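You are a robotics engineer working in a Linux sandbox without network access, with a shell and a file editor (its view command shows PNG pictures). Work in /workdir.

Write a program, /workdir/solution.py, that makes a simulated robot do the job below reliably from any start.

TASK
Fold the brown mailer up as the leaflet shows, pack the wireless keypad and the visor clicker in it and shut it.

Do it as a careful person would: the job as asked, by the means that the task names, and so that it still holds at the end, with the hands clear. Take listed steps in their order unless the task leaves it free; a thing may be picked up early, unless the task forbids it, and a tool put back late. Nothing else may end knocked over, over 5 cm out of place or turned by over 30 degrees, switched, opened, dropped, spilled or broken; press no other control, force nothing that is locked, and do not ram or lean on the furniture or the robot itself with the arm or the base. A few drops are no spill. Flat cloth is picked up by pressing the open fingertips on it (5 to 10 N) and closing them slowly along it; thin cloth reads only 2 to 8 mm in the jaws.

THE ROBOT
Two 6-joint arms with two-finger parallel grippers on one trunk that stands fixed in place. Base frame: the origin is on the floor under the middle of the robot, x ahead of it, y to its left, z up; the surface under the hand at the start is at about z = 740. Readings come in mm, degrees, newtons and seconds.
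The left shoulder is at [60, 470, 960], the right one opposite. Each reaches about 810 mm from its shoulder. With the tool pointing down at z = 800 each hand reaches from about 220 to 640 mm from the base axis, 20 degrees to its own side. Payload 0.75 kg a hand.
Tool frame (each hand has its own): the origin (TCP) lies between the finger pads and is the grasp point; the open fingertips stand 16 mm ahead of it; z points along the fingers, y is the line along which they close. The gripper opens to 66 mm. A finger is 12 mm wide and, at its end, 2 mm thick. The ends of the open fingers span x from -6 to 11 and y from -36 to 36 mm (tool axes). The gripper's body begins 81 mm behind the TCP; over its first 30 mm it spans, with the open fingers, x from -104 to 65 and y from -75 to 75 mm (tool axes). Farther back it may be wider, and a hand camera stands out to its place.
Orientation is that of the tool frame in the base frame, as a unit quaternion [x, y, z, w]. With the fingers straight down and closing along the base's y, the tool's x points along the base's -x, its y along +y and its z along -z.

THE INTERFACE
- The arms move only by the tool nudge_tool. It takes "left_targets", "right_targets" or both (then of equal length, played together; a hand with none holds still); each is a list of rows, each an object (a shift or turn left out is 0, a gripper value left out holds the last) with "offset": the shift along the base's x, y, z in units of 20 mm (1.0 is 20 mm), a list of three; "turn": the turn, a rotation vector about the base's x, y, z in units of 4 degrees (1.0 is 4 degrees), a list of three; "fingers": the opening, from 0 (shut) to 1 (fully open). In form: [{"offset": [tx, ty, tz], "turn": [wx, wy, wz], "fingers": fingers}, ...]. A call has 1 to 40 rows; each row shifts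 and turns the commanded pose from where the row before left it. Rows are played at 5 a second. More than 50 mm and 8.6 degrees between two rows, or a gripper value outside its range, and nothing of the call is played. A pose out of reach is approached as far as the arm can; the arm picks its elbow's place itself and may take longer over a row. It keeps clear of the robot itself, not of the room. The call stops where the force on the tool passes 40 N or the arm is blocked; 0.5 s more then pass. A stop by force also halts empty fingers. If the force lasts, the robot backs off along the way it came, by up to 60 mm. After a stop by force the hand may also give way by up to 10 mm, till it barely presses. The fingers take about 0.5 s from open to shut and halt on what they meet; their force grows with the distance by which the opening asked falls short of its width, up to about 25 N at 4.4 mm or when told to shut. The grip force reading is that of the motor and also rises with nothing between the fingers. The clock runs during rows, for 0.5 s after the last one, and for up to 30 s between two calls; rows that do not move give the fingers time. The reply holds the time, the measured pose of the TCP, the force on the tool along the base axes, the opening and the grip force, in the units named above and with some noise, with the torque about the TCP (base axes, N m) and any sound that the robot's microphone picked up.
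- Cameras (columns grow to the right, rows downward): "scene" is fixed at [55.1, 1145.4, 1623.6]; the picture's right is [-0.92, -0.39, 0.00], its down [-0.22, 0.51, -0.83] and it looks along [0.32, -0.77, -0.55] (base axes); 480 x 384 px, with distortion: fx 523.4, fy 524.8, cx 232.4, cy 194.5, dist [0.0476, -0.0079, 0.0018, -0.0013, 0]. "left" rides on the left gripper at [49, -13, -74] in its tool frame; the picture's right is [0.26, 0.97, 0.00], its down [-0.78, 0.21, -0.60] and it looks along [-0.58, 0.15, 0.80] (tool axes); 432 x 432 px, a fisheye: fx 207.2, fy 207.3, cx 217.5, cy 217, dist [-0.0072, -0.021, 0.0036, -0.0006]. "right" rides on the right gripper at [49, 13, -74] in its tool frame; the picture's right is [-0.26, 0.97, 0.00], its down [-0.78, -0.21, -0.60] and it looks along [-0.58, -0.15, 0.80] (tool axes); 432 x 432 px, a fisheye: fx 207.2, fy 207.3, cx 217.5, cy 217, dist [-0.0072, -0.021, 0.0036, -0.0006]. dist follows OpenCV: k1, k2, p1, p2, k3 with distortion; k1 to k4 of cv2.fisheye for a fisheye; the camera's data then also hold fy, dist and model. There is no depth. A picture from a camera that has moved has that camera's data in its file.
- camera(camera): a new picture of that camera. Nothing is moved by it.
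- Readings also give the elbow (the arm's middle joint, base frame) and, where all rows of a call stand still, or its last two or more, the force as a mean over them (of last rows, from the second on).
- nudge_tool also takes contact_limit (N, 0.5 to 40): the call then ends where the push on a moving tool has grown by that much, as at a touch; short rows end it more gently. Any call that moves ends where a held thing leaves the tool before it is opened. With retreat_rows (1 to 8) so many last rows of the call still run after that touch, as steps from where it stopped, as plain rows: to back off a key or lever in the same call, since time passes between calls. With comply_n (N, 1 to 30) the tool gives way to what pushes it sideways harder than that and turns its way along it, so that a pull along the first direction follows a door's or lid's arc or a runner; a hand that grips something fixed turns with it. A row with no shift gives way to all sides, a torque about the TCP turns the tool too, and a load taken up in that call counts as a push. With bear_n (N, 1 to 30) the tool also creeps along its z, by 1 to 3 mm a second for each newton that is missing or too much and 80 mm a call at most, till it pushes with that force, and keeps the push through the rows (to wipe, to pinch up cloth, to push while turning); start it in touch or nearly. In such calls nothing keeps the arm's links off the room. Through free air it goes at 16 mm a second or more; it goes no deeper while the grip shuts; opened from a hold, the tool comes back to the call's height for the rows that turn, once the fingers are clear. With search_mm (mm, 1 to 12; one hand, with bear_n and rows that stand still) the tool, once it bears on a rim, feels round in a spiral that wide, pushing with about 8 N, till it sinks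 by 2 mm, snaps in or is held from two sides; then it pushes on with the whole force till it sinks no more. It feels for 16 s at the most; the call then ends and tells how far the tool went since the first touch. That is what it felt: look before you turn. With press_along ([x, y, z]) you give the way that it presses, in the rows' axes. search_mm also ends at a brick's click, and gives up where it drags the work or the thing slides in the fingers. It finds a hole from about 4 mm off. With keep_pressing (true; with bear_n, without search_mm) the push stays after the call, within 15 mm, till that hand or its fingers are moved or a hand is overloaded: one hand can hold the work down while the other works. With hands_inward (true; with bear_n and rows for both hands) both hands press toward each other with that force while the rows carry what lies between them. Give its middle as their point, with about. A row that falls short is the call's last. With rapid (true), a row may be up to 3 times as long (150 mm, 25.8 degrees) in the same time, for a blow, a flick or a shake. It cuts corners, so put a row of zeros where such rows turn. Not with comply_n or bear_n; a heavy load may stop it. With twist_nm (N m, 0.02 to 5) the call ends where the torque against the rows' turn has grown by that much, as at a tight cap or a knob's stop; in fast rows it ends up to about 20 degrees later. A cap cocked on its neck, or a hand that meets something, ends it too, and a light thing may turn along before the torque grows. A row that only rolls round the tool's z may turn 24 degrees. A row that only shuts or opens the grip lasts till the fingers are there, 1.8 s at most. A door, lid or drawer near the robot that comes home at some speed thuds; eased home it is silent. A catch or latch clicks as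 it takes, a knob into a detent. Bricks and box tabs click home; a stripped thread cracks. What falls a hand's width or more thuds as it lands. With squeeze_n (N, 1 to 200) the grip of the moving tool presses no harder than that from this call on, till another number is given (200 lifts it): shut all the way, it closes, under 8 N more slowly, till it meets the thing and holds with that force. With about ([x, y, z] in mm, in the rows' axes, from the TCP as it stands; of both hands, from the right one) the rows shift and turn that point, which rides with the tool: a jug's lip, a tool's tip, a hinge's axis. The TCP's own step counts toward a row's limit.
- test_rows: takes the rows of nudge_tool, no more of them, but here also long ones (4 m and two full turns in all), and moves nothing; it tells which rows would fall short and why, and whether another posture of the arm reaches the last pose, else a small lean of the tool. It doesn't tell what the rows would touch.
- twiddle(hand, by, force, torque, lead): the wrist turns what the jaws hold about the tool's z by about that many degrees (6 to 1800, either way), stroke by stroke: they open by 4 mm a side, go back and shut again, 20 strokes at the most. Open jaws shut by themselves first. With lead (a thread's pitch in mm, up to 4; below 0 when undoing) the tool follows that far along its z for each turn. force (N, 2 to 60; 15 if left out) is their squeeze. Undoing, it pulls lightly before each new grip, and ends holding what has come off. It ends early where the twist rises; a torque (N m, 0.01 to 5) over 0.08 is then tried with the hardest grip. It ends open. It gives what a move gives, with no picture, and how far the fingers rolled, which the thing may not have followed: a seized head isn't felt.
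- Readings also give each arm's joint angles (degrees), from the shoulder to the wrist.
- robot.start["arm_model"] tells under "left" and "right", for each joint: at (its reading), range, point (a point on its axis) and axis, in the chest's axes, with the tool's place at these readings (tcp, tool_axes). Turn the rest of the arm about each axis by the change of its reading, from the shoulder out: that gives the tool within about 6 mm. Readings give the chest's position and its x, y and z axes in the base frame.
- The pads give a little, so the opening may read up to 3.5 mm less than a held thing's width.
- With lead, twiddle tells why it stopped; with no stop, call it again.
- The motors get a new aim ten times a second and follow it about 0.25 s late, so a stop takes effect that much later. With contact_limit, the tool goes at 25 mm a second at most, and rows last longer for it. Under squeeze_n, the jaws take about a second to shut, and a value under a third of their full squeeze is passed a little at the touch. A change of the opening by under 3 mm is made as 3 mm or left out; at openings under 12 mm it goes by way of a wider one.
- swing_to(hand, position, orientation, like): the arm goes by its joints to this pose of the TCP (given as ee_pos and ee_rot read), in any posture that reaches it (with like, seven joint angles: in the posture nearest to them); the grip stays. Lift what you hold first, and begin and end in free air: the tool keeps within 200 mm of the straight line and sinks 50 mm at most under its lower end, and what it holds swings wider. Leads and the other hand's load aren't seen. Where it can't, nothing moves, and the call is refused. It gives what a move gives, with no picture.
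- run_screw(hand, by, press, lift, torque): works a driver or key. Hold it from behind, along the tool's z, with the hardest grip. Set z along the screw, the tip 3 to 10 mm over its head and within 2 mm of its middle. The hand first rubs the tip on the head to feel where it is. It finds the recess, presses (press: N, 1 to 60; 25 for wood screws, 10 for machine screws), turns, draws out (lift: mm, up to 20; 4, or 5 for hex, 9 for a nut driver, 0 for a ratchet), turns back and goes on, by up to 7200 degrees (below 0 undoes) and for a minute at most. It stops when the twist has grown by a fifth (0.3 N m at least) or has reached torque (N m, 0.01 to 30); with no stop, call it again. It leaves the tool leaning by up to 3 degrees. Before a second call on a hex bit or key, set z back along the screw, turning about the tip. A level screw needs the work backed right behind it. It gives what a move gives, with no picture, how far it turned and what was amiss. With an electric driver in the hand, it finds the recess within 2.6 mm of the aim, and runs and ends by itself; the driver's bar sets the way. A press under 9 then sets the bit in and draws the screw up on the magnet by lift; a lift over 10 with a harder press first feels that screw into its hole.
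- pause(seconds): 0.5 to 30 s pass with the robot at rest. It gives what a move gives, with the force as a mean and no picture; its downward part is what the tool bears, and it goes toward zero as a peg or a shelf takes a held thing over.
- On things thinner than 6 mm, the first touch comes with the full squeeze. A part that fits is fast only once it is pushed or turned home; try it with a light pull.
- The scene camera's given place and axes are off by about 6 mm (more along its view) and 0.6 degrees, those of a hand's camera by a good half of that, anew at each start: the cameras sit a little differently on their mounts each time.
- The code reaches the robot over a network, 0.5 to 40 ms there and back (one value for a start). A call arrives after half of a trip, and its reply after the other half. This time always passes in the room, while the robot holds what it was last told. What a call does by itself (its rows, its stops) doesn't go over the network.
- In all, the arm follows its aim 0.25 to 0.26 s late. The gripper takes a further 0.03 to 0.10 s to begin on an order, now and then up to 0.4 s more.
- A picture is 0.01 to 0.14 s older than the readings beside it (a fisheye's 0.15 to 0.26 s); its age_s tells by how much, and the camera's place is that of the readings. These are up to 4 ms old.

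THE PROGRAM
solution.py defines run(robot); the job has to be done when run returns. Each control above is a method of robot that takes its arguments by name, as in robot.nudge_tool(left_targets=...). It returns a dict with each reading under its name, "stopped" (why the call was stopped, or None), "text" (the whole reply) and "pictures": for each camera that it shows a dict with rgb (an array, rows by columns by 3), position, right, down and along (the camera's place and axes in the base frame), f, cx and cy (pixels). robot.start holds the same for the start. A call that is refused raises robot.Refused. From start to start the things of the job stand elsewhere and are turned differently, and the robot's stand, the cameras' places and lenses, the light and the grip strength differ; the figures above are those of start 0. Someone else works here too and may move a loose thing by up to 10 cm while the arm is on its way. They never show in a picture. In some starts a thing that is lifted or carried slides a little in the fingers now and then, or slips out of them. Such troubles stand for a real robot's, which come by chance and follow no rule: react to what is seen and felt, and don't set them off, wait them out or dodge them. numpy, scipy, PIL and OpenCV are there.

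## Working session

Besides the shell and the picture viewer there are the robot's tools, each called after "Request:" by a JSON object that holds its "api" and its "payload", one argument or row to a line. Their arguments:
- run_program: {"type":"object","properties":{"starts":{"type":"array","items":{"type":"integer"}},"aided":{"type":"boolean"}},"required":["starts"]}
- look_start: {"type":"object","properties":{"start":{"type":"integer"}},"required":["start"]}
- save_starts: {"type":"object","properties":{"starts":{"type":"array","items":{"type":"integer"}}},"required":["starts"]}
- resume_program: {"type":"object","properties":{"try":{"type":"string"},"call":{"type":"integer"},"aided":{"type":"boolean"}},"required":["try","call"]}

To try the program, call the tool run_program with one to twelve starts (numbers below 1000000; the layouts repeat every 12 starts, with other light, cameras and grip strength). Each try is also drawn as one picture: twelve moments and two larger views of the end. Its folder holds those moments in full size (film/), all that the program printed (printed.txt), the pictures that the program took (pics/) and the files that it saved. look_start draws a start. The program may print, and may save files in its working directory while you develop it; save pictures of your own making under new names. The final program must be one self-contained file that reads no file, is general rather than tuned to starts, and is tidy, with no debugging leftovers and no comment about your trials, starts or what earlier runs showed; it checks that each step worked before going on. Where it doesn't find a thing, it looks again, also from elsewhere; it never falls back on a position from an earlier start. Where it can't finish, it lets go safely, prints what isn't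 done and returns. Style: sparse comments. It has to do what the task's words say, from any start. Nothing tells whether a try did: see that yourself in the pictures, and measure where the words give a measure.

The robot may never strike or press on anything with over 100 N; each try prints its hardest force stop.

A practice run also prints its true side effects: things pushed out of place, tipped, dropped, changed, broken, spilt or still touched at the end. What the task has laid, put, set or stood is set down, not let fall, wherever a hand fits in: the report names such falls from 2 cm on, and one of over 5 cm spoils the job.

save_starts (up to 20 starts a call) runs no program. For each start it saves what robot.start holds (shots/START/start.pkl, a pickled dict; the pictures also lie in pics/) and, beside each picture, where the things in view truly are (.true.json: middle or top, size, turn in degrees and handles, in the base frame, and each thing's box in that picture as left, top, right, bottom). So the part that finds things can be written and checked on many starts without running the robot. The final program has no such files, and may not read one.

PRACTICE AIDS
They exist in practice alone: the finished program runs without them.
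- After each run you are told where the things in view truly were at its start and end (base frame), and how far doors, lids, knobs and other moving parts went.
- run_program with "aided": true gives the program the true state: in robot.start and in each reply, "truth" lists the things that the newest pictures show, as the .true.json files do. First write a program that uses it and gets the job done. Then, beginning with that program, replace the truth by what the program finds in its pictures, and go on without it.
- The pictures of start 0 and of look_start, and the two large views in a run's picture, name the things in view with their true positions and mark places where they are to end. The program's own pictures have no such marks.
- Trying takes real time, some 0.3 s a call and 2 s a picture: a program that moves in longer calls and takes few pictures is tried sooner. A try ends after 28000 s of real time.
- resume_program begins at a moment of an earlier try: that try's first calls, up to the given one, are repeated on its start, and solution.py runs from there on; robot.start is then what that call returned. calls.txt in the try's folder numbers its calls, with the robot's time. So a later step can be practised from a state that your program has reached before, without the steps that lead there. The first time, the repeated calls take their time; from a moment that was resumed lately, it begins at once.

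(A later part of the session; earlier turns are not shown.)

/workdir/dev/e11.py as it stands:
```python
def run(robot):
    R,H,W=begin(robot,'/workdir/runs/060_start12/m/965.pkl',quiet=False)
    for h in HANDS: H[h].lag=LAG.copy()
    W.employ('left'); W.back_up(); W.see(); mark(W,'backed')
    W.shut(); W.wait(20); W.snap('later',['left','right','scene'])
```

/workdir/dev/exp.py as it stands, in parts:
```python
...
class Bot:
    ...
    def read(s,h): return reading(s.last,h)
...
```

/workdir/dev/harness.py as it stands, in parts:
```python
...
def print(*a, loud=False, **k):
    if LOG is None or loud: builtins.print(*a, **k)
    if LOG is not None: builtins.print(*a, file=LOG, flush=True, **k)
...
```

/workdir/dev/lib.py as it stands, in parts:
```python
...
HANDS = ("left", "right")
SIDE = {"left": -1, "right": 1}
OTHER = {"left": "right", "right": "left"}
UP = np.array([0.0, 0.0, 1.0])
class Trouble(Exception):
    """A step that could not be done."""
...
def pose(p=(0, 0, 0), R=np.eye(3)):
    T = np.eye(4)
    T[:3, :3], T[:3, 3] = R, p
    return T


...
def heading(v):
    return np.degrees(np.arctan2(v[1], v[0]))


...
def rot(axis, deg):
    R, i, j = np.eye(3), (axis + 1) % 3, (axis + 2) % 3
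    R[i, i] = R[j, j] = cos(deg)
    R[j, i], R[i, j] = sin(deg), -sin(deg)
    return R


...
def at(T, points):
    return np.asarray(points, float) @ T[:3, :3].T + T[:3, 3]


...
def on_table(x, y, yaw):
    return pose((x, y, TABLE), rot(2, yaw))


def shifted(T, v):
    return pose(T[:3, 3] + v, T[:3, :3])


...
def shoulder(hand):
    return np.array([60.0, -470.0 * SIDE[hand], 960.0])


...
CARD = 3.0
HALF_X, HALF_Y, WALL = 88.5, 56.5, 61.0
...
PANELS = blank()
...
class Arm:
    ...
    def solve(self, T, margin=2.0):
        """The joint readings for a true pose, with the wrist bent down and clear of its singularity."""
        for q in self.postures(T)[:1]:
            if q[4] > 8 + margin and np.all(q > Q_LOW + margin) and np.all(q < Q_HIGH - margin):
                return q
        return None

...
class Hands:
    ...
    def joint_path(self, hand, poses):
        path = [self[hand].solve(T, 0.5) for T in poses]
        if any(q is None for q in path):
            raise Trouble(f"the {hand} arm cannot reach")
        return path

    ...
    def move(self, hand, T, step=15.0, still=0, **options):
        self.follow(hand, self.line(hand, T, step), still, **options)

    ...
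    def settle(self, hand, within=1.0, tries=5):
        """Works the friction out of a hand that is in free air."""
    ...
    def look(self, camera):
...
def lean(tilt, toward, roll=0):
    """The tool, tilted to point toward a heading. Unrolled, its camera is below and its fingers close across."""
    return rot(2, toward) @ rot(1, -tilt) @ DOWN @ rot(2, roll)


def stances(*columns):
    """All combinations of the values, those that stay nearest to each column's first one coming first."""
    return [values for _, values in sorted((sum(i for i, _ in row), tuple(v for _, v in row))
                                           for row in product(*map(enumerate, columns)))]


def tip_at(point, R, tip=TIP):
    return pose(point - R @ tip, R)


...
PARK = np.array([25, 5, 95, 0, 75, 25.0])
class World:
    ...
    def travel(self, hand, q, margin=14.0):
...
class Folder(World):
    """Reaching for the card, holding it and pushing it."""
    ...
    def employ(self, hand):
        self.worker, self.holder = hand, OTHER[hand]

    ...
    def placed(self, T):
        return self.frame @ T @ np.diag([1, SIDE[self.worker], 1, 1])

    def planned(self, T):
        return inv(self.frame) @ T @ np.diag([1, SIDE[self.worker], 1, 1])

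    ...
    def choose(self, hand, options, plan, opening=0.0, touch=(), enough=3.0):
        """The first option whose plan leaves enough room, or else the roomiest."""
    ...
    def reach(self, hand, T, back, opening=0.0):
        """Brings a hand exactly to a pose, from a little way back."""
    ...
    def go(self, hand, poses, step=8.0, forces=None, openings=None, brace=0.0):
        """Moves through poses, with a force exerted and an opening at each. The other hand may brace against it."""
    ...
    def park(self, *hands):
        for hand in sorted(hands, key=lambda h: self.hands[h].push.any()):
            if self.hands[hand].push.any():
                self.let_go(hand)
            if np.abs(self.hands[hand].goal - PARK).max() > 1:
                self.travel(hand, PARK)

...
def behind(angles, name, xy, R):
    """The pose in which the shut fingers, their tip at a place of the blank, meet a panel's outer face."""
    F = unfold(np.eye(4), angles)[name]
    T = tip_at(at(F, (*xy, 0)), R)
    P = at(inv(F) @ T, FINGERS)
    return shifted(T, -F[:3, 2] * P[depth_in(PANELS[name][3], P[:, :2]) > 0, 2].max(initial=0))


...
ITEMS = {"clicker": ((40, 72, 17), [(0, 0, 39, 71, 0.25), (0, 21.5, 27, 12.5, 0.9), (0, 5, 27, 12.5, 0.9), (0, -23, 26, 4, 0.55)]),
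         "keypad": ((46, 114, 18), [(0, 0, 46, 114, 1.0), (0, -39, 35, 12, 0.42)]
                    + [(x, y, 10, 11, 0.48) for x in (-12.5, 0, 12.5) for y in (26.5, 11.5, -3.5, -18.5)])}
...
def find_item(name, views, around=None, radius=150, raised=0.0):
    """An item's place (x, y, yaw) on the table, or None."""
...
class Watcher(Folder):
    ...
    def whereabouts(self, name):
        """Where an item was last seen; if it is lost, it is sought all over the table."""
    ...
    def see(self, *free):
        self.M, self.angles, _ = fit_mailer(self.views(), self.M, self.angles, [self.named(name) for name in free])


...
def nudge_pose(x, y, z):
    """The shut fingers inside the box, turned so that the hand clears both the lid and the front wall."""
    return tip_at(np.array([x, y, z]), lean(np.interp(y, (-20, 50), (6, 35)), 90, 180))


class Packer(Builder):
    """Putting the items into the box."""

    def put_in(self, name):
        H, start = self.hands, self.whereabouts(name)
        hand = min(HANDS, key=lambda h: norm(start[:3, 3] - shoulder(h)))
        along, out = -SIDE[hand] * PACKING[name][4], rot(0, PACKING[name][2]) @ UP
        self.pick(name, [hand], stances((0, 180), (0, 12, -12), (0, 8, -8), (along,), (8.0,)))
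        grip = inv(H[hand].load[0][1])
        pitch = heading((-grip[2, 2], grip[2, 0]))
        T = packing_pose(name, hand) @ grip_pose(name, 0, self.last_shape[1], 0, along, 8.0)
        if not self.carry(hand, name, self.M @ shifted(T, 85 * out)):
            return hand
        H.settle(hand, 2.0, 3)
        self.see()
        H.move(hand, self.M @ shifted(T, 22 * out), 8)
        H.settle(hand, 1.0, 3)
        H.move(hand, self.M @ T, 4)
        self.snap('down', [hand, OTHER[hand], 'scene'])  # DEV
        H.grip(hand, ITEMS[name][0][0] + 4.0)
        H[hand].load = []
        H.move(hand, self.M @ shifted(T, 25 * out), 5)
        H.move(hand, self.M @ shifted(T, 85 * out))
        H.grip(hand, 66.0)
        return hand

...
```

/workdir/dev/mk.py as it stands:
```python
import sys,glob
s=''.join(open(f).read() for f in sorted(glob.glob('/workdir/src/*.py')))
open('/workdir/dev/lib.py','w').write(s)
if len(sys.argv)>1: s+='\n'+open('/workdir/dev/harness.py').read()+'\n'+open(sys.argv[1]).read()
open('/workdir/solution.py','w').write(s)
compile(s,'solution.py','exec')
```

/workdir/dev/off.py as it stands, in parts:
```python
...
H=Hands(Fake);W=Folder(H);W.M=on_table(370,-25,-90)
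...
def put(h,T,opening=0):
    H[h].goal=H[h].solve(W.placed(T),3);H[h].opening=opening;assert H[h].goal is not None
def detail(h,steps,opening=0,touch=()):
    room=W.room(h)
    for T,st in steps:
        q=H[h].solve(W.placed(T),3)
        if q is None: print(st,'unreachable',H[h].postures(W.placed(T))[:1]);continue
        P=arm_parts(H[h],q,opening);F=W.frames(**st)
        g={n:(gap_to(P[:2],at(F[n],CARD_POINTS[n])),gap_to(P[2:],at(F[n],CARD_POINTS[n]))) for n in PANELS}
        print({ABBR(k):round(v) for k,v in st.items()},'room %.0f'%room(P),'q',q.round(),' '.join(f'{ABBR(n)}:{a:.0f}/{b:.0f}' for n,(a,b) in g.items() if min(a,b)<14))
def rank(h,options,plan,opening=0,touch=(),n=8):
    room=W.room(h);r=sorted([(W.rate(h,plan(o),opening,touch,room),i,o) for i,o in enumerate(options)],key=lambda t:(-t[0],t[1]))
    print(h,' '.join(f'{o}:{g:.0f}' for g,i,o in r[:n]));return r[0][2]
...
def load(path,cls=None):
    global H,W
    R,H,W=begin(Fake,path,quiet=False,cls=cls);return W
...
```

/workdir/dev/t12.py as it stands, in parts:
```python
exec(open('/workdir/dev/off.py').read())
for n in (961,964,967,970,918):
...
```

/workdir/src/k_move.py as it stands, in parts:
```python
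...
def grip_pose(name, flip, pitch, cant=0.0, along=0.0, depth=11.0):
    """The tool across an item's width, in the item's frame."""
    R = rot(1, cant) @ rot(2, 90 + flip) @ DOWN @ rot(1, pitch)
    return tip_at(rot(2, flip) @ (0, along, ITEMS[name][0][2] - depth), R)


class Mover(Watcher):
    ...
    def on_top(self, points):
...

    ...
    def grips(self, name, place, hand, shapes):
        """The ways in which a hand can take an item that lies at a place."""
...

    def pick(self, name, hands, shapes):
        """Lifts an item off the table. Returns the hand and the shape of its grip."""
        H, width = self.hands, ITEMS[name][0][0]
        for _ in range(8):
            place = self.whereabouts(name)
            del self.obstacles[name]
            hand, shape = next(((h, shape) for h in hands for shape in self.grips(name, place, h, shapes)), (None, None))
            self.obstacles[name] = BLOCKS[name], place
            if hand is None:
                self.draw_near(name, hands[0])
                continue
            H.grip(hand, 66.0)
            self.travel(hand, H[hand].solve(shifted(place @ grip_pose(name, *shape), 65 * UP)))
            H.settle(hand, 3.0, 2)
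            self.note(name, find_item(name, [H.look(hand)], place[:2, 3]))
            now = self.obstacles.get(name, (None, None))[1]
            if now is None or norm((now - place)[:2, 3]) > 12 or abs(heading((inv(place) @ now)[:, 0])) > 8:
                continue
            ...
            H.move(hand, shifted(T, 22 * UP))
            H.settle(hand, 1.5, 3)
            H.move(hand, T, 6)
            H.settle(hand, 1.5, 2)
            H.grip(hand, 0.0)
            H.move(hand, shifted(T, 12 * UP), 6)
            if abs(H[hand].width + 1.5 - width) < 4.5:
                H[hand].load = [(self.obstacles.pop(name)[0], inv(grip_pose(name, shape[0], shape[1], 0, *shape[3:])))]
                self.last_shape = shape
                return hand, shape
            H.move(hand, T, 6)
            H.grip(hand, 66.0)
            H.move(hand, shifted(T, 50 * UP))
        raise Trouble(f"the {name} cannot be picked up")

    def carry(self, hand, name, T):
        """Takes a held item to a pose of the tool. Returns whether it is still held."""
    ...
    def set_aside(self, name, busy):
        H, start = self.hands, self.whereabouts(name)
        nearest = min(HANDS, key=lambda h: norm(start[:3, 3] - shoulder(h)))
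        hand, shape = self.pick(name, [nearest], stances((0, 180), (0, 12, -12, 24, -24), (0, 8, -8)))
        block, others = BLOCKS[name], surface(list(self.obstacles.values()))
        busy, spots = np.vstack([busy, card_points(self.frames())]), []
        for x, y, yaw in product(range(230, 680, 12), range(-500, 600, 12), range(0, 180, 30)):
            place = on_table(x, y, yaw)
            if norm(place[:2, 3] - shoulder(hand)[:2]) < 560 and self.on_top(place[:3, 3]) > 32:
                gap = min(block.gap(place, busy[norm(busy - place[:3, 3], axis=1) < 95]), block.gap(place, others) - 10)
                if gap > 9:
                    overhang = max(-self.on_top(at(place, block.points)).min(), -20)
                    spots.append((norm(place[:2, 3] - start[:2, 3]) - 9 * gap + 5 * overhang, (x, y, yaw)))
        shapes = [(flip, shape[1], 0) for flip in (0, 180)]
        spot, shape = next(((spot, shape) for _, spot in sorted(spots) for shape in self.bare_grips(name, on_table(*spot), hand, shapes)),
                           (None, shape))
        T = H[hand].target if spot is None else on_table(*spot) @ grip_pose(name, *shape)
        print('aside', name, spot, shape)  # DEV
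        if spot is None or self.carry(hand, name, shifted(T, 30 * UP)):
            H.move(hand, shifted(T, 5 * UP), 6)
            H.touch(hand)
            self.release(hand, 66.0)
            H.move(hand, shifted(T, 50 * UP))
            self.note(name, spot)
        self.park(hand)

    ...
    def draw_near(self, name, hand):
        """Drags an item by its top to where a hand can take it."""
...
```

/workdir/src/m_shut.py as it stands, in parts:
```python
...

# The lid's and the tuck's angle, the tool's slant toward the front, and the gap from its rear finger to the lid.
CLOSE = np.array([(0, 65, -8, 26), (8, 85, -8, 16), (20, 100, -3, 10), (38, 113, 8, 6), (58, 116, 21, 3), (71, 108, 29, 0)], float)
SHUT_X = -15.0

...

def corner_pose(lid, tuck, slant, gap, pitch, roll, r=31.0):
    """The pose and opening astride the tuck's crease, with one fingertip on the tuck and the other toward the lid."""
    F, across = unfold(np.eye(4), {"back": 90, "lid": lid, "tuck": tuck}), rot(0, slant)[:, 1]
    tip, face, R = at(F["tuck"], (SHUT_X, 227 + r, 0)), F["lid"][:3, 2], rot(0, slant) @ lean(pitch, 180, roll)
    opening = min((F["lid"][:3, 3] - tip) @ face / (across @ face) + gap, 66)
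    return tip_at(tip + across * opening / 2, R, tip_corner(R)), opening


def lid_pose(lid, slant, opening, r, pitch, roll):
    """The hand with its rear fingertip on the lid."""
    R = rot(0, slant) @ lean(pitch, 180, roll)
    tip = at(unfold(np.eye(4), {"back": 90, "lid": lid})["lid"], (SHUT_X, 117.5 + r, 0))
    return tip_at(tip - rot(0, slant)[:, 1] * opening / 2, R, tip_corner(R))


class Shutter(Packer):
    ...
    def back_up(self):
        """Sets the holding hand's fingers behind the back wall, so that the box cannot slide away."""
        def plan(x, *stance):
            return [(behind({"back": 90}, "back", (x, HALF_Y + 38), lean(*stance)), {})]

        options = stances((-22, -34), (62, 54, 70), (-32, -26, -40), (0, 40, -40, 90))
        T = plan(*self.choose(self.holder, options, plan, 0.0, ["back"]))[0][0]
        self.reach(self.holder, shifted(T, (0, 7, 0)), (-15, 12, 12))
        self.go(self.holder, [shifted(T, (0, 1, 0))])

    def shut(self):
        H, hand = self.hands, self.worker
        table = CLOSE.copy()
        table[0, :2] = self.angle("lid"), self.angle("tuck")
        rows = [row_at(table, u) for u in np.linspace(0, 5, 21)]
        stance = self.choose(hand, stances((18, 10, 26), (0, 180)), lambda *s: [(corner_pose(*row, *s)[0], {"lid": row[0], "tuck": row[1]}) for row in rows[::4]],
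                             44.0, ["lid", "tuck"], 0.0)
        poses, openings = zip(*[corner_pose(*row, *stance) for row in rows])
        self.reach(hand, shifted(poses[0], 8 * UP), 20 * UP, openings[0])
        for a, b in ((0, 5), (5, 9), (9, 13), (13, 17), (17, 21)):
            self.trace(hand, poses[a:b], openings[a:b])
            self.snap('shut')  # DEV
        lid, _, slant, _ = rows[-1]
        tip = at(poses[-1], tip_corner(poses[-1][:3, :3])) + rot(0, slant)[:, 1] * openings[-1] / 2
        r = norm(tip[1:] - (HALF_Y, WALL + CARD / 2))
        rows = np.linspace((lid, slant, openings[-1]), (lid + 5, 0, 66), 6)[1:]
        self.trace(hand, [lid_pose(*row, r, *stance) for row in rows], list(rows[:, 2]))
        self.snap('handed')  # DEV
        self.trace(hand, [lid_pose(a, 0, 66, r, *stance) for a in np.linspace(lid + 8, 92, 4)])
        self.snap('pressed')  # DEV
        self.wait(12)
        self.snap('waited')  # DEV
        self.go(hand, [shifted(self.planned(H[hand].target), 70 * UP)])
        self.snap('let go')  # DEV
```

```bash
cd /workdir; python3 - <<'E'
s=open('src/m_shut.py').read()
s=s.replace('''# The lid's and the tuck's angle, the tool's slant toward the front, and the gap from its rear finger to the lid.
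CLOSE = np.array([(0, 65, -8, 26), (8, 85, -8, 16), (20, 100, -3, 10), (38, 113, 8, 6), (58, 116, 21, 3), (71, 108, 29, 0)], float)''',
'''# The lid's and the tuck's angle, the tool's slant to the front and to the side, and the gap from its rear finger to the lid.
CLOSE = np.array([(0, 65, 0, 34, 30), (8, 85, 0, 32, 16), (20, 100, 2, 28, 10), (38, 113, 9, 23, 6), (58, 116, 21, 18, 3),
                  (71, 108, 29, 16, 0)], float)''')
s=s.replace("def corner_pose(lid, tuck, slant, gap, pitch, roll, r=31.0):","def corner_pose(lid, tuck, slant, pitch, gap, more=0.0, roll=0.0, r=31.0):").replace("at(F[\"tuck\"], (SHUT_X, 227 + r, 0)), F[\"lid\"][:3, 2], rot(0, slant) @ lean(pitch, 180, roll)","at(F[\"tuck\"], (SHUT_X, 227 + r, 0)), F[\"lid\"][:3, 2], rot(0, slant) @ lean(pitch + more, 180, roll)")
s=s.replace("def lid_pose(lid, slant, opening, r, pitch, roll):","def lid_pose(lid, slant, opening, r, more=0.0, roll=0.0):").replace("    R = rot(0, slant) @ lean(pitch, 180, roll)\n    tip = at(unfold","    R = rot(0, slant) @ lean(CLOSE[-1, 3] + more, 180, roll)\n    tip = at(unfold")
s=s.replace("stances((18, 10, 26), (0, 180))","stances((0, 7, -7), (0, 180))").replace("lid, _, slant, _ = rows[-1]","lid, _, slant = rows[-1][:3]").replace("(-32, -26, -40), (0, 40, -40, 90)","(-38, -32, -26), (40, 0, -40, 90)")
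open('src/m_shut.py','w').write(s)
E
sed -i "s/W.employ('left')/W.employ('right')/" dev/e11.py
python3 dev/mk.py dev/e11.py; cat > dev/t1.py <<'E'
exec(open('/workdir/dev/off.py').read())
W=load('/workdir/runs/060_start12/m/965.pkl')
for w,M in (('right',W.M),('left',on_table(335,0,-90)),('right',on_table(335,0,-90))):
    W.employ(w);W.M=M
    for h in HANDS: H[h].goal=PARK
    def plan(x, *stance): return [(behind({"back": 90}, "back", (x, HALF_Y + 38), lean(*stance)), {})]
    o=W.choose(W.holder,stances((-22, -34), (62, 54, 70), (-38, -32, -26), (40, 0, -40, 90)),plan,0,['back'])
    detail(W.holder,plan(*o));put(W.holder,plan(*o)[0][0])
    detail(w,[(corner_pose(*row)[0],{'lid':row[0],'tuck':row[1]}) for row in CLOSE]+[(lid_pose(92,0,66,75),{'lid':90,'tuck':90})],44)
print([round(corner_pose(*row)[1]) for row in CLOSE])
E
timeout 100 python3 dev/t1.py
```

```text
/workdirTraceback (most recent call last):
  File "/workdir/dev/t1.py", line 7, in <module>
    o=W.choose(W.holder,stances((-22, -34), (62, 54, 70), (-38, -32, -26), (40, 0, -40, 90)),plan,0,['back'])
  File "<string>", line 923, in choose
Trouble: the left hand has no room
```

Request:
{"api": "resume_program", "payload": {
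  "try": "060_start12",
  "call": 965,
  "aided": true
}}

```text
start 12: the program crashed; ended at 1494 s after 0 calls; force stops 0; side effects: none; picture: runs/063_start12/film.png
truly, at the start (base frame, mm): brown mailer middle [348.0, 23.0, 741.0], turned -118.0 degrees; wireless keypad middle [548.0, -341.0, 749.0], turned 74.0 degrees; brown mailer inside top [352.0, 21.0, 743.0], turned -118.0 degrees; visor clicker middle [426.0, 338.0, 748.0], turned -137.0 degrees; brown mailer left outer wall middle [404.0, 128.0, 741.0], turned to -0.0 degrees (shut 90.0, open 0.0); brown mailer left wall top middle [420.0, 158.0, 741.0], turned to 0.0 degrees (shut 90.0, open 0.0); brown mailer left inner wall middle [435.0, 188.0, 741.0], turned to 0.0 degrees (shut 90.0, open 0.0); brown mailer left front ear middle [324.0, 160.0, 741.0], turned to -0.0 degrees (shut 90.0, open 0.0); brown mailer left back ear middle [475.0, 80.0, 741.0], turned to 0.0 degrees (shut 90.0, open 0.0); brown mailer front wall middle [272.0, 64.0, 741.0], turned to 0.0 degrees (shut 90.0, open 0.0); brown mailer back wall middle [425.0, -18.0, 741.0], turned to -0.0 degrees (shut 90.0, open 0.0); brown mailer left lid wing middle [548.0, 30.0, 741.0], turned to 0.0 degrees (shut 90.0, open 0.0); brown mailer lid middle [500.0, -58.0, 741.0], turned to -0.0 degrees (shut 90.0, open 0.0); brown mailer right outer wall middle [292.0, -82.0, 741.0], turned to -0.0 degrees (shut 90.0, open 0.0); brown mailer right front ear middle [221.0, -34.0, 741.0], turned to -0.0 degrees (shut 90.0, open 0.0); brown mailer right back ear middle [372.0, -114.0, 741.0], turned to 0.0 degrees (shut 90.0, open 0.0)
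truly, at the end (base frame, mm): brown mailer middle [356.0, -38.0, 741.0], turned -99.0 degrees; wireless keypad middle [385.0, -52.0, 752.0], turned -9.0 degrees; brown mailer inside top [360.0, -39.0, 743.0], turned -99.0 degrees; visor clicker middle [334.0, 2.0, 751.0], turned 167.0 degrees; brown mailer right lid wing middle [379.0, -120.0, 858.0], turned to 89.9 degrees (shut 90.0, open 0.0); brown mailer tuck flap middle [390.0, -44.0, 922.0], turned to 68.4 degrees (shut 90.0, open 0.0); brown mailer right wall top middle [342.0, -123.0, 802.0], turned to 93.0 degrees (shut 90.0, open 0.0); brown mailer lid middle [413.0, -48.0, 857.0], turned to -0.3 degrees (shut 90.0, open 0.0); brown mailer right back ear middle [374.0, -128.0, 771.0], turned to 89.5 degrees (shut 90.0, open 0.0); mailer leaflet middle [654.0, 365.0, 873.0], turned -90.0 degrees; brown mailer right outer wall middle [342.0, -126.0, 772.0], turned to 89.6 degrees (shut 90.0, open 0.0); brown mailer right inner wall middle [343.0, -119.0, 772.0], turned to 86.4 degrees (shut 90.0, open 0.0); brown mailer left lid wing middle [403.0, 29.0, 858.0], turned to 97.0 degrees (shut 90.0, open 0.0); brown mailer left wall top middle [370.0, 46.0, 802.0], turned to 93.6 degrees (shut 90.0, open 0.0); brown mailer back wall middle [412.0, -48.0, 772.0], turned to 89.3 degrees (shut 90.0, open 0.0); brown mailer left outer wall middle [370.0, 49.0, 772.0], turned to 89.6 degrees (shut 90.0, open 0.0)
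truly, parts that move: brown mailer left outer wall turns from 90 (shut) to 0 (open) degrees: -0 at the start, -0 to 89.6 on the way, 89.6 at the end; brown mailer left wall top turns from 90 (shut) to 0 (open) degrees: 0 at the start, 0 to 93.6 on the way, 93.6 at the end; brown mailer left inner wall turns from 90 (shut) to 0 (open) degrees: 0 at the start, 0 to 0 on the way, 0 at the end; brown mailer left front ear turns from 90 (shut) to 0 (open) degrees: -0 at the start, -0 to -0 on the way, -0 at the end; brown mailer left back ear turns from 90 (shut) to 0 (open) degrees: 0 at the start, 0 to 0 on the way, 0 at the end; brown mailer front wall turns from 90 (shut) to 0 (open) degrees: 0 at the start, 0 to 0 on the way, 0 at the end; brown mailer back wall turns from 90 (shut) to 0 (open) degrees: -0 at the start, -0 to 89.3 on the way, 89.3 at the end; brown mailer left lid wing turns from 90 (shut) to 0 (open) degrees: 0 at the start, 0 to 97 on the way, 97 at the end
/workdir/runs/063_start12
Traceback (most recent call last):
  File "solution.py", line 2119, in run
    W.employ('right'); W.back_up(); W.see(); mark(W,'backed')
                       ~~~~~~~~~^^
  File "solution.py", line 1956, in back_up
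    T = plan(*self.choose(self.holder, options, plan, 0.0, ["back"]))[0][0]
              ~~~~~~~~~~~^^^^^^^^^^^^^^^^^^^^^^^^^^^^^^^^^^^^^^^^^^^
  File "solution.py", line 923, in choose
    raise Trouble(f"the {hand} hand has no room")
<run_path>.Trouble: the left hand has no room
```

```bash
cd /workdir; cat > dev/t1.py <<'E'
exec(open('/workdir/dev/off.py').read())
W=load('/workdir/runs/060_start12/m/965.pkl')
M0=W.M
def plan(x,z, *stance): return [(behind({"back": 90}, "back", (x, HALF_Y + z), lean(*stance)), {})]
for w,M in (('right',M0),('left',on_table(335,0,-90)),('right',on_table(335,0,-90))):
    W.employ(w);W.M=M
    for h in HANDS: H[h].goal=PARK
    for x in (-25,-45):
        o=rank(W.holder,list(product((x,),(40,),(55,65,75),(-18,-24,-30),(0,45,-45,90,-90))),lambda o:plan(*o),0,['back'],6)
        detail(W.holder,plan(*o))
    if H[W.holder].solve(W.placed(plan(*o)[0][0]),3) is not None: put(W.holder,plan(*o)[0][0])
    detail(w,[(corner_pose(*row)[0],{'lid':row[0],'tuck':row[1]}) for row in CLOSE]+[(lid_pose(92,0,66,75),{'lid':90,'tuck':90})],44)
print([round(corner_pose(*row)[1]) for row in CLOSE])
E
timeout 200 python3 dev/t1.py
```

```text
/workdir
left (-25, 40, 65, -18, 0):1 (-25, 40, 55, -18, 45):0 (-25, 40, 65, -18, 90):-1 (-25, 40, 55, -18, 0):-1 (-25, 40, 55, -18, 90):-3 (-25, 40, 55, -18, -45):-5
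{} room 16 q [  35.   67.   54.   72.   72. -115.] back:1/29 lid:-2/18 Lbe:2/30 Louter:1/26 Ltop:5/27 Linner:5/30 Lwing:-2/18
left (-45, 40, 55, -24, -45):4 (-45, 40, 55, -18, -45):4 (-45, 40, 55, -18, 45):4 (-45, 40, 55, -24, 45):4 (-45, 40, 65, -18, -45):3 (-45, 40, 65, -18, 45):2
{} room 16 q [ 34.  67.  46.  58.  77. -63.] back:1/30 lid:2/14 Lbe:2/30 Louter:1/30 Ltop:4/30 Linner:4/30 Lwing:3/14
{'lid': 0, 'tuck': 65} room 30 q [ 46.  27.  82.  22.  47. -48.] tuck:3/30
{'lid': 8, 'tuck': 85} room 30 q [ 49.  26.  85.  19.  44. -45.] lid:13/30 tuck:3/30
{'lid': 20, 'tuck': 100} room 30 q [ 53.  26.  87.  12.  42. -38.] lid:8/30 tuck:3/30
{'lid': 38, 'tuck': 113} room 30 q [ 59.  27.  90.  -3.  38. -25.] lid:7/30 tuck:4/30
{'lid': 58, 'tuck': 116} room 30 q [ 66.  30.  93. -30.  36.   0.] lid:5/30 tuck:4/30
{'lid': 71, 'tuck': 108} room 25 q [ 71.  33.  95. -48.  37.  18.] front:6/30 lid:2/30 tuck:4/30
{'lid': 90, 'tuck': 90} room 30 q [ 61.  35.  88.   3.  42. -24.] lid:1/30
right (-25, 40, 65, -30, 90):6 (-25, 40, 65, -30, 45):5 (-25, 40, 65, -30, -45):5 (-25, 40, 65, -30, 0):5 (-25, 40, 75, -30, 0):5 (-25, 40, 65, -24, -45):5
{} room 10 q [ 35.  59.  72.  66.  72. 145.] back:1/30 lid:3/10 Rbe:11/30 Router:11/30 Rtop:14/30 Rinner:14/30 Rwing:5/13
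right (-45, 40, 65, -30, 90):6 (-45, 40, 65, -30, -90):6 (-45, 40, 65, -30, 0):5 (-45, 40, 75, -30, 0):5 (-45, 40, 65, -30, 45):5 (-45, 40, 55, -30, -45):4
{} room 10 q [ 33.  57.  76.  66.  73. 143.] back:2/30 lid:3/17 Rbe:7/30 Router:7/30 Rtop:9/30 Rinner:9/30 Rwing:4/17
{'lid': 0, 'tuck': 65} room 30 q [ 48.  32.  72.  28.  54. -54.] tuck:5/30
{'lid': 8, 'tuck': 85} room 30 q [ 50.  31.  77.  27.  51. -52.] lid:12/30 tuck:3/30
{'lid': 20, 'tuck': 100} room 30 q [ 54.  30.  80.  20.  48. -47.] lid:8/30 tuck:4/30
{'lid': 38, 'tuck': 113} room 30 q [ 59.  30.  85.   7.  42. -35.] lid:6/30 tuck:5/30
{'lid': 58, 'tuck': 116} room 30 q [ 67.  31.  90. -19.  37. -12.] lid:5/30 tuck:5/30
{'lid': 71, 'tuck': 108} room 8 q [ 71.  34.  93. -38.  36.   6.] front:6/30 lid:2/30 tuck:4/30
{'lid': 90, 'tuck': 90} room 30 q [ 62.  38.  83.  11.  47. -33.] lid:1/30
left (-25, 40, 65, -30, 90):6 (-25, 40, 65, -30, 45):5 (-25, 40, 65, -30, -45):5 (-25, 40, 65, -30, 0):5 (-25, 40, 75, -30, 0):5 (-25, 40, 65, -24, -45):5
{} room 10 q [ 32.  58.  72.  72.  73. 143.] back:2/30 lid:3/11 Lbe:11/30 Louter:11/30 Ltop:14/30 Linner:14/30 Lwing:5/13
left (-45, 40, 65, -30, 90):6 (-45, 40, 65, -30, -90):6 (-45, 40, 65, -30, 0):5 (-45, 40, 75, -30, 0):5 (-45, 40, 55, -30, -45):4 (-45, 40, 55, -24, -45):4
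{} room 10 q [ 30.  57.  76.  72.  74. 141.] back:1/30 lid:3/17 Lbe:7/30 Louter:7/30 Ltop:9/30 Linner:9/30 Lwing:4/17
{'lid': 0, 'tuck': 65} room 30 q [ 50.  32.  72.  22.  52. -52.] tuck:3/30
{'lid': 8, 'tuck': 85} room 30 q [ 53.  31.  77.  20.  49. -49.] lid:13/30 tuck:3/30
{'lid': 20, 'tuck': 100} room 30 q [ 57.  30.  80.  14.  47. -44.] lid:8/30 tuck:3/30
{'lid': 38, 'tuck': 113} room 30 q [ 62.  30.  85.   0.  41. -33.] lid:7/30 tuck:4/30
{'lid': 58, 'tuck': 116} room 30 q [ 70.  32.  90. -26.  35.  -9.] lid:5/30 tuck:4/30
{'lid': 71, 'tuck': 108} room 8 q [ 74.  34.  92. -45.  34.  10.] front:6/30 lid:2/30 tuck:4/30
{'lid': 90, 'tuck': 90} room 30 q [ 65.  38.  83.   4.  45. -30.] lid:1/30
[59, 49, 44, 41, 41, 42]
```

```bash
cd /workdir; python3 - <<'E'
s=open('src/m_shut.py').read()
s=s.replace("options = stances((-22, -34), (62, 54, 70), (-38, -32, -26), (40, 0, -40, 90))","options = stances((-35, -45), (63, 55, 72), (-30, -24, -18), (-45, 45, 0))").replace("HALF_Y + 38","HALF_Y + 42").replace("SHUT_X = -15.0","SHUT_X = -20.0")
open('src/m_shut.py','w').write(s)
E
sed -i "s/W.employ('right')/W.employ('left')/" dev/e11.py
python3 dev/mk.py dev/e11.py; cat > dev/t1.py <<'E'
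exec(open('/workdir/dev/off.py').read())
W=load('/workdir/runs/060_start12/m/965.pkl')
W.employ('left')
def plan(x,*stance): return [(behind({"back": 90}, "back", (x, HALF_Y + 42), lean(*stance)), {})]
o=W.choose(W.holder,stances((-35, -45), (63, 55, 72), (-30, -24, -18), (-45, 45, 0)),plan,0,['back'])
detail(W.holder,plan(*o));detail(W.holder,[(shifted(plan(*o)[0][0],(-15,19,12)),{})]);put(W.holder,plan(*o)[0][0])
for m in (0,7):detail('left',[(corner_pose(*row,m)[0],{'lid':row[0],'tuck':row[1]}) for row in CLOSE]+[(lid_pose(92,0,66,75),{'lid':90,'tuck':90})],44)
E
timeout 200 python3 dev/t1.py
```

```text
/workdir
{} room 16 q [ 29.  51.  86.  69.  66. -85.] back:1/30 lid:2/15 Rbe:3/30 Router:2/30 Rtop:4/30 Rinner:4/30 Rwing:3/15
{} room 30 q [ 26.  50.  85.  67.  69. -83.] 
{'lid': 0, 'tuck': 65} room 30 q [ 48.  49.  41.  28.  70. -56.] tuck:3/30
{'lid': 8, 'tuck': 85} room 30 q [ 50.  45.  51.  27.  65. -56.] lid:13/30 tuck:2/30
{'lid': 20, 'tuck': 100} room 30 q [ 53.  42.  59.  22.  61. -53.] lid:8/30 tuck:2/30
{'lid': 38, 'tuck': 113} room 30 q [ 58.  39.  68.  11.  51. -48.] lid:7/30 tuck:3/30
{'lid': 58, 'tuck': 116} room 30 q [ 65.  38.  78.  -9.  39. -31.] lid:5/30 tuck:4/30
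{'lid': 71, 'tuck': 108} room 24 q [ 69.  38.  83. -29.  34. -13.] front:6/30 lid:2/30 tuck:3/30
{'lid': 90, 'tuck': 90} room 30 q [ 61.  46.  67.  12.  56. -43.] lid:1/30
{'lid': 0, 'tuck': 65} room 30 q [ 47.  45.  52.  37.  62. -64.] tuck:3/25
{'lid': 8, 'tuck': 85} room 30 q [ 49.  42.  60.  36.  58. -64.] lid:13/29 tuck:2/30
{'lid': 20, 'tuck': 100} room 30 q [ 52.  39.  66.  31.  53. -62.] lid:8/24 tuck:3/24
{'lid': 38, 'tuck': 113} room 30 q [ 56.  37.  75.  21.  43. -57.] lid:7/23 tuck:3/21
{'lid': 58, 'tuck': 116} room 30 q [ 63.  35.  84.  -1.  29. -40.] lid:5/25 tuck:4/25
{'lid': 71, 'tuck': 108} room 26 q [ 67.  36.  90. -27.  23. -16.] front:6/30 lid:2/29 tuck:3/29
{'lid': 90, 'tuck': 90} room 30 q [ 61.  46.  67.  12.  56. -43.] lid:1/30
```

Request:
{"api": "resume_program", "payload": {
  "try": "060_start12",
  "call": 965,
  "aided": true
}}

```text
start 12: the program ran to its end; ended at 1602 s after 98 calls; force stops 0; side effects: none; picture: runs/064_start12/film.png
truly, at the start (base frame, mm): brown mailer middle [348.0, 23.0, 741.0], turned -118.0 degrees; wireless keypad middle [548.0, -341.0, 749.0], turned 74.0 degrees; brown mailer inside top [352.0, 21.0, 743.0], turned -118.0 degrees; visor clicker middle [426.0, 338.0, 748.0], turned -137.0 degrees; brown mailer left outer wall middle [404.0, 128.0, 741.0], turned to -0.0 degrees (shut 90.0, open 0.0); brown mailer left wall top middle [420.0, 158.0, 741.0], turned to 0.0 degrees (shut 90.0, open 0.0); brown mailer left inner wall middle [435.0, 188.0, 741.0], turned to 0.0 degrees (shut 90.0, open 0.0); brown mailer left front ear middle [324.0, 160.0, 741.0], turned to -0.0 degrees (shut 90.0, open 0.0); brown mailer left back ear middle [475.0, 80.0, 741.0], turned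 to 0.0 degrees (shut 90.0, open 0.0); brown mailer front wall middle [272.0, 64.0, 741.0], turned to 0.0 degrees (shut 90.0, open 0.0); brown mailer back wall middle [425.0, -18.0, 741.0], turned to -0.0 degrees (shut 90.0, open 0.0); brown mailer left lid wing middle [548.0, 30.0, 741.0], turned to 0.0 degrees (shut 90.0, open 0.0); brown mailer lid middle [500.0, -58.0, 741.0], turned to -0.0 degrees (shut 90.0, open 0.0); brown mailer right outer wall middle [292.0, -82.0, 741.0], turned to -0.0 degrees (shut 90.0, open 0.0); brown mailer right front ear middle [221.0, -34.0, 741.0], turned to -0.0 degrees (shut 90.0, open 0.0); brown mailer right back ear middle [372.0, -114.0, 741.0], turned to 0.0 degrees (shut 90.0, open 0.0)
truly, at the end (base frame, mm): brown mailer middle [352.0, -39.0, 741.0], turned -101.0 degrees; brown mailer back wall middle [408.0, -49.0, 772.0], turned to 90.0 degrees (shut 90.0, open 0.0); brown mailer right back ear middle [368.0, -128.0, 771.0], turned to 89.5 degrees (shut 90.0, open 0.0); brown mailer lid middle [354.0, -39.0, 809.0], turned to 83.3 degrees (shut 90.0, open 0.0); brown mailer right lid wing middle [337.0, -114.0, 787.0], turned to 89.9 degrees (shut 90.0, open 0.0); brown mailer right wall top middle [337.0, -122.0, 802.0], turned to 92.5 degrees (shut 90.0, open 0.0); brown mailer right outer wall middle [336.0, -126.0, 772.0], turned to 89.6 degrees (shut 90.0, open 0.0); brown mailer tuck flap middle [300.0, -29.0, 788.0], turned to 95.3 degrees (shut 90.0, open 0.0); brown mailer front wall middle [296.0, -28.0, 772.0], turned to 89.3 degrees (shut 90.0, open 0.0); brown mailer left lid wing middle [364.0, 32.0, 788.0], turned to 105.1 degrees (shut 90.0, open 0.0); brown mailer left wall top middle [368.0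, 45.0, 802.0], turned to 93.5 degrees (shut 90.0, open 0.0); brown mailer left inner wall middle [367.0, 41.0, 772.0], turned to 85.9 degrees (shut 90.0, open 0.0); brown mailer left outer wall middle [369.0, 48.0, 772.0], turned to 89.6 degrees (shut 90.0, open 0.0); brown mailer left front ear middle [337.0, 51.0, 771.0], turned to 89.5 degrees (shut 90.0, open 0.0)
truly, parts that move: brown mailer left outer wall turns from 90 (shut) to 0 (open) degrees: -0 at the start, -0 to 89.6 on the way, 89.6 at the end; brown mailer left wall top turns from 90 (shut) to 0 (open) degrees: 0 at the start, 0 to 93.6 on the way, 93.5 at the end; brown mailer left inner wall turns from 90 (shut) to 0 (open) degrees: 0 at the start, 0 to 85.9 on the way, 85.9 at the end; brown mailer left front ear turns from 90 (shut) to 0 (open) degrees: -0 at the start, -0 to 89.5 on the way, 89.5 at the end; brown mailer left back ear turns from 90 (shut) to 0 (open) degrees: 0 at the start, 0 to 0 on the way, 0 at the end; brown mailer front wall turns from 90 (shut) to 0 (open) degrees: 0 at the start, 0 to 89.6 on the way, 89.3 at the end; brown mailer back wall turns from 90 (shut) to 0 (open) degrees: -0 at the start, -0 to 91.3 on the way, 90 at the end; brown mailer left lid wing turns from 90 (shut) to 0 (open) degrees: 0 at the start, 0 to 105.1 on the way, 105.1 at the end
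/workdir/runs/064_start12
[976] run: box=356,-38,-99 back=89 front=90 Lbe=90 Lfe=90 Linner=86 Lwing=97 Louter=90 Ltop=94 Rbe=90 Rfe=90 Rinner=86 Rwing=90 Router=90 Rtop=93 tuck=68  
MARK backed call 976 t 1506 cpu 1
[994] shut: back=90 lid=6 tuck=88 | l tip [-25.5  33.9 175.2] aim [-24.7  34.5 173.7] F [-1.4  1.2  2.7] w 48.1
   trace 3 [ 1.  -0.1  1.5] [ 3.1 -2.8 -0.5]
[1003] shut: box=355,-39,-99 back=91 lid=10 tuck=109 | l tip [-25.8  13.5 153.1] aim [-24.9  13.3 154.5] F [-0.3  1.2 -4.1] w 45.8
   trace 0 [0.7 2.9 3.9] [ 3.9 -4.  -1.8]
[1012] shut: box=353,-38,-100 lid=28 tuck=117 | l tip [-25.6  -7.5 130.8] aim [-25.1  -7.3 127.7] F [-9.3  8.   2.1] w 41.1
   trace 0 [0.3 1.7 2.4] [ 5.  -3.3 -2. ]
  [1019] ODD stopped in row 1 (left hand): the held thing left the tool; the commanded pose is now the measured one
[1022] shut: box=356,-38,-99 lid=54 tuck=120 | l tip [-24.  -23.   98.5] aim [-25.2 -22.8  98.7] F [-5.3  3.6  4.8] w 41.1
   trace 0 [-1.   0.3  0.7] [ 0.8 -0.2 -0.4]
[1030] shut: box=361,-39,-99 Lwing=96 lid=73 tuck=104 | l tip [-24.6 -31.3  75.8] aim [-25.3 -31.3  78.8] F [-0.1  0.3  5.1] w 40.8
[1037] handed: box=358,-39,-99 front=89 lid=76 tuck=100 | l tip [-25.  -47.3  82.6] aim [-25.3 -47.   83.1] F [ 8.9 -7.   1.5] w 66.0
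   trace 2 [ 1.4 -2.7 -7.1] [ 0.9 -2.8 -4.5]
   trace 3 [  2.3  -4.4 -11.7] [ -1.2  -3.1 -15.1]
[1047] pressed: box=358,-42,-99 back=89 Lwing=97 lid=83 tuck=95 | l tip [-27.6 -45.1  74.7] aim [-25.3 -49.6  63. ] F [ 1.5  3.2 31.6] w 65.5
[1052] waited: Lwing=104 lid=84 tuck=94 | l tip [-27.8 -45.6  73. ] aim [-25.3 -49.6  63. ] F [ 3.5  2.5 27.5] w 66.0
[1055] let go: box=352,-39,-101 back=90 Lwing=105 lid=83 Rtop=92 tuck=95 | l tip [-25.5 -52.4 130.9] aim [-25.3 -49.6 133. ] F [ 0.7 -1.2 -3.7] w 66.0
[1063] later:  | l tip [-26.9 -49.8 140. ] aim [-25.3 -49.6 133. ] F [-2.7  2.1 -1.4] w 66.0
```

```bash
cd /workdir
cat > src/m_pack.py <<'E'


# ----------------------------------------------------------------- packing
# The upright lid leaves room for the hand only if it leans to the front and sets an item down toward the back.
# The items end side by side, clear of where the wings and the tuck come down.

# An item's middle, its slant, the height of its lower edge, and how far to the right of its middle it is held.
PACKING = {"clicker": (-30, 10, 18.5, 6, 0), "keypad": (6, 30, 26, 3, 17)}


def packing_pose(name, hand):
    (x, y, slant, lift, _), half = PACKING[name], ITEMS[name][0][0] / 2
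    return pose((x, y - half, CARD + lift), rot(0, slant)) @ pose((0, half, 0), rot(2, 90 * SIDE[hand]))


def nudge_pose(x, y, z):
    """The shut fingers inside the box, turned so that the hand clears both the lid and the front wall."""
    return tip_at(np.array([x, y, z]), lean(np.interp(y, (-20, 50), (6, 35)), 90, 180))


class Packer(Builder):
    """Putting the items into the box."""

    def bring_near(self):
        """Takes the box by a side wall and slides it to where both hands reach round its lid."""
        H, corners = self.hands, np.c_[PANELS["floor"][3], np.zeros(4)]

        def cost(xy):
            overhang = 8 - self.on_top(at(on_table(*xy, -90), corners)).min()
            return norm((xy[0] - 340, 0.7 * (xy[1] + 5))) + 3 * max(overhang, 0)

        def grip(tilt, slant):
            return tip_at(np.array([85.0, -12, 44]), rot(1, tilt) @ rot(0, slant) @ lean(0, 180, -90))

        target = on_table(*min(product(range(340, 400, 5), range(-40, 30, 5)), key=cost), -90)
        for _ in range(3):
            miss = inv(target) @ self.M
            if norm(miss[:2, 3]) < 12 and abs(heading(miss[:, 0])) < 3.5:
                return
            hand = "right" if self.M[1, 3] < 0 else "left"
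            self.employ(hand)
            T = grip(*self.choose(hand, stances((0,), (12, 20, 28)), lambda *s: [(grip(*s), {})], 40.0))
            self.reach(hand, shifted(T, 30 * UP), 15 * UP, 40.0)
            self.go(hand, [T])
            if 6 < H.grip(hand, 0.0) < 16:
                self.M = target
                self.go(hand, [shifted(T, 2 * UP), T])
                H.settle(hand, 1.5, 2)
            H.grip(hand, 40.0)
            self.go(hand, [shifted(T, 55 * UP)])
            self.park(hand)
            self.see()

    def put_in(self, name):
        """Carries an item into the box and lets go of it there. Returns the hand."""
        H, start = self.hands, self.whereabouts(name)
        hand = min(HANDS, key=lambda h: norm(start[:3, 3] - shoulder(h)))
        along, out = -SIDE[hand] * PACKING[name][4], rot(0, PACKING[name][2]) @ UP
        self.park(OTHER[hand])
        shape = self.pick(name, hand, stances((0, 180), (0, 12, -12), (0, 8, -8), (along,), (8.0,)))
        T = packing_pose(name, hand) @ grip_pose(name, 0, shape[1], 0, along, 8.0)
        if self.carry(hand, name, self.M @ shifted(T, 85 * out)):
            H.settle(hand, 2.0, 3)
            self.see()
            H.move(hand, self.M @ shifted(T, 22 * out), 8)
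            H.settle(hand, 1.0, 3)
            H.move(hand, self.M @ T, 4)
            H.grip(hand, ITEMS[name][0][0] + 4.0)
            H[hand].load = []
            H.move(hand, self.M @ shifted(T, 25 * out), 5)
            H.move(hand, self.M @ shifted(T, 85 * out))
        return hand

    def see_inside(self, name, hand):
        """Looks for an item in the box, from more than one place if need be. Returns whether it is there."""
        H = self.hands
        self.contents.pop(name, None)
        H.grip(hand, 66.0)
        for aside in (None, (0, 0, 15), (25, -10, 25), (-25, -10, 25)):
            if aside:
                self.travel(hand, H.joint_path(hand, [self.M @ shifted(nudge_pose(PACKING[name][0], 0, 95), aside)])[0])
            self.see()
            place = find_item(name, [H.look(hand)], self.M[:2, 3], 90, CARD)
            place = None if place is None else inv(self.M) @ shifted(on_table(*place), CARD * UP)
            if place is not None and abs(place[0, 3]) < HALF_X and abs(place[1, 3]) < HALF_Y:
                self.contents[name] = place
                return True
        return False

    def shove(self, hand, x, first, last, back):
        """Sweeps the shut fingers along the floor, toward the front or the back."""
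        self.employ(hand)
        x *= SIDE[hand]
        self.reach(hand, nudge_pose(x, first, 28), back)
        self.go(hand, [nudge_pose(x, y, 11) for y in np.linspace(first, last, 6)], 4)
        self.go(hand, [nudge_pose(x, last + 7 * np.sign(first - last), 20), nudge_pose(x, -4, 95)])

    def pack(self, name):
        for _ in range(3):
            hand = self.put_in(name)
            if self.see_inside(name, hand):
                break
        else:
            raise Trouble(f"the {name} does not get into the box")
        for _ in range(2):
            x, y = self.contents[name][:2, 3]
            print('  packed', name, x, y)  # DEV
            if name == "clicker" and y > -18:
                self.shove(hand, x, min(y + 37, 48), 2.5, rot(0, 32) @ (0, 0, 60))
            elif name == "keypad" and 5 < y < 25:
                self.shove(hand, max(x, 23), y - 37, 2, 60 * UP)
            else:
                break
            if not self.see_inside(name, hand):
                raise Trouble(f"the {name} is not to be seen in the box")
E
python3 - <<'E'
s=open('/workdir/src/k_move.py').read()
s=s.replace('''    def pick(self, name, hands, shapes):
        """Lifts an item off the table. Returns the hand and the shape of its grip."""''','''    def pick(self, name, hand, shapes):
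        """Lifts an item off the table. Returns the shape of the grip."""''')
s=s.replace('''            hand, shape = next(((h, shape) for h in hands for shape in self.grips(name, place, h, shapes)), (None, None))''','''            shape = next(self.grips(name, place, hand, shapes), None)''')
s=s.replace('''            if hand is None:
                self.draw_near(name, hands[0])''','''            if shape is None:
                self.draw_near(name, hand)''')
s=s.replace('''                self.last_shape = shape
                return hand, shape''','''                return shape''')
s=s.replace('''        nearest = min(HANDS, key=lambda h: norm(start[:3, 3] - shoulder(h)))
        hand, shape = self.pick(name, [nearest], ''','''        hand = min(HANDS, key=lambda h: norm(start[:3, 3] - shoulder(h)))
        shape = self.pick(name, hand, ''')
open('/workdir/src/k_move.py','w').write(s)
E
cat > dev/t1.py <<'E'
exec(open('/workdir/dev/off.py').read())
W=load('/workdir/runs/055_start12/m/711.pkl')
W.M=on_table(340,-5,-90)
for name in ITEMS:
  for hand in HANDS:
    W.employ(hand)
    if name=='keypad': W.contents={'clicker':pose((-30,-24,3),rot(2,90))}
    along=-SIDE[hand]*PACKING[name][4]
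    for pitch in (0,12,-12):
        T=packing_pose(name,hand)@grip_pose(name,0,pitch,0,along,8.);print(name,hand,pitch,end=' ')
        detail(hand,[(W.planned(W.M@T),{})],ITEMS[name][0][0]+4)
W.contents={}
W.M=on_table(400,-35,-95);W.employ('right')
for sl in (12,20): detail('right',[(tip_at(np.array([85.0, -12, 44]), rot(0, sl) @ lean(0, 180, -90)),{})],40)
E
python3 dev/mk.py; timeout 200 python3 dev/t1.py
```

```text
/workdir
clicker left 0 {} room 30 q [ 64.  44.  80. -21.  51. -13.] floor:13/30 front:4/30 lid:26/7
clicker left 12 {} room 30 q [ 66.  52.  65. -23.  70. -12.] floor:13/30 front:2/23 lid:25/6
clicker left -12 {} room 30 q [ 61.  38.  93. -19.  32. -15.] floor:13/30 front:2/21 lid:24/5 Lfe:14/24 Ltop:11/22 Linner:11/24 Lwing:24/6
clicker right 0 {} room 30 q [ 69.  53.  63. -26.  58. -11.] floor:13/30 front:4/30 lid:26/7
clicker right 12 {} room 30 q [ 70.  64.  40. -27.  81. -12.] floor:13/30 front:2/23 lid:25/6 Ltop:11/24 Linner:11/24 Lwing:25/10
clicker right -12 {} room 30 q [ 67.  45.  78. -23.  38. -12.] floor:13/30 front:2/22 lid:25/5
keypad left 0 {} room 7 q [ 67.  53.  64. -28.  58.  -8.] floor:12/30 front:6/19 back:9/30 lid:12/4
keypad left 12 {} room 10 q [ 68.  65.  40. -28.  80. -12.] floor:11/30 front:6/12 back:9/30 lid:11/4
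keypad left -12 {} room 4 q [ 65.  46.  79. -30.  38.  -6.] floor:11/30 front:6/11 back:9/30 lid:11/2
keypad right 0 {} room 8 q [ 67.  44.  82. -39.  47.  -1.] floor:12/30 front:6/19 back:9/30 lid:12/4
keypad right 12 {} room 4 q [ 69.  52.  67. -37.  66.  -3.] floor:11/30 front:6/12 back:9/30 lid:11/4
keypad right -12 {} room 10 q [ 65.  39.  94. -42.  28.   2.] floor:11/30 front:6/11 back:9/30 lid:11/3 Rwing:16/10
{} room 30 q [  55.   33.   95.  -20.   46. -110.] 
{} room 27 q [ 58.  32.  99. -32.  42. -97.] 
```

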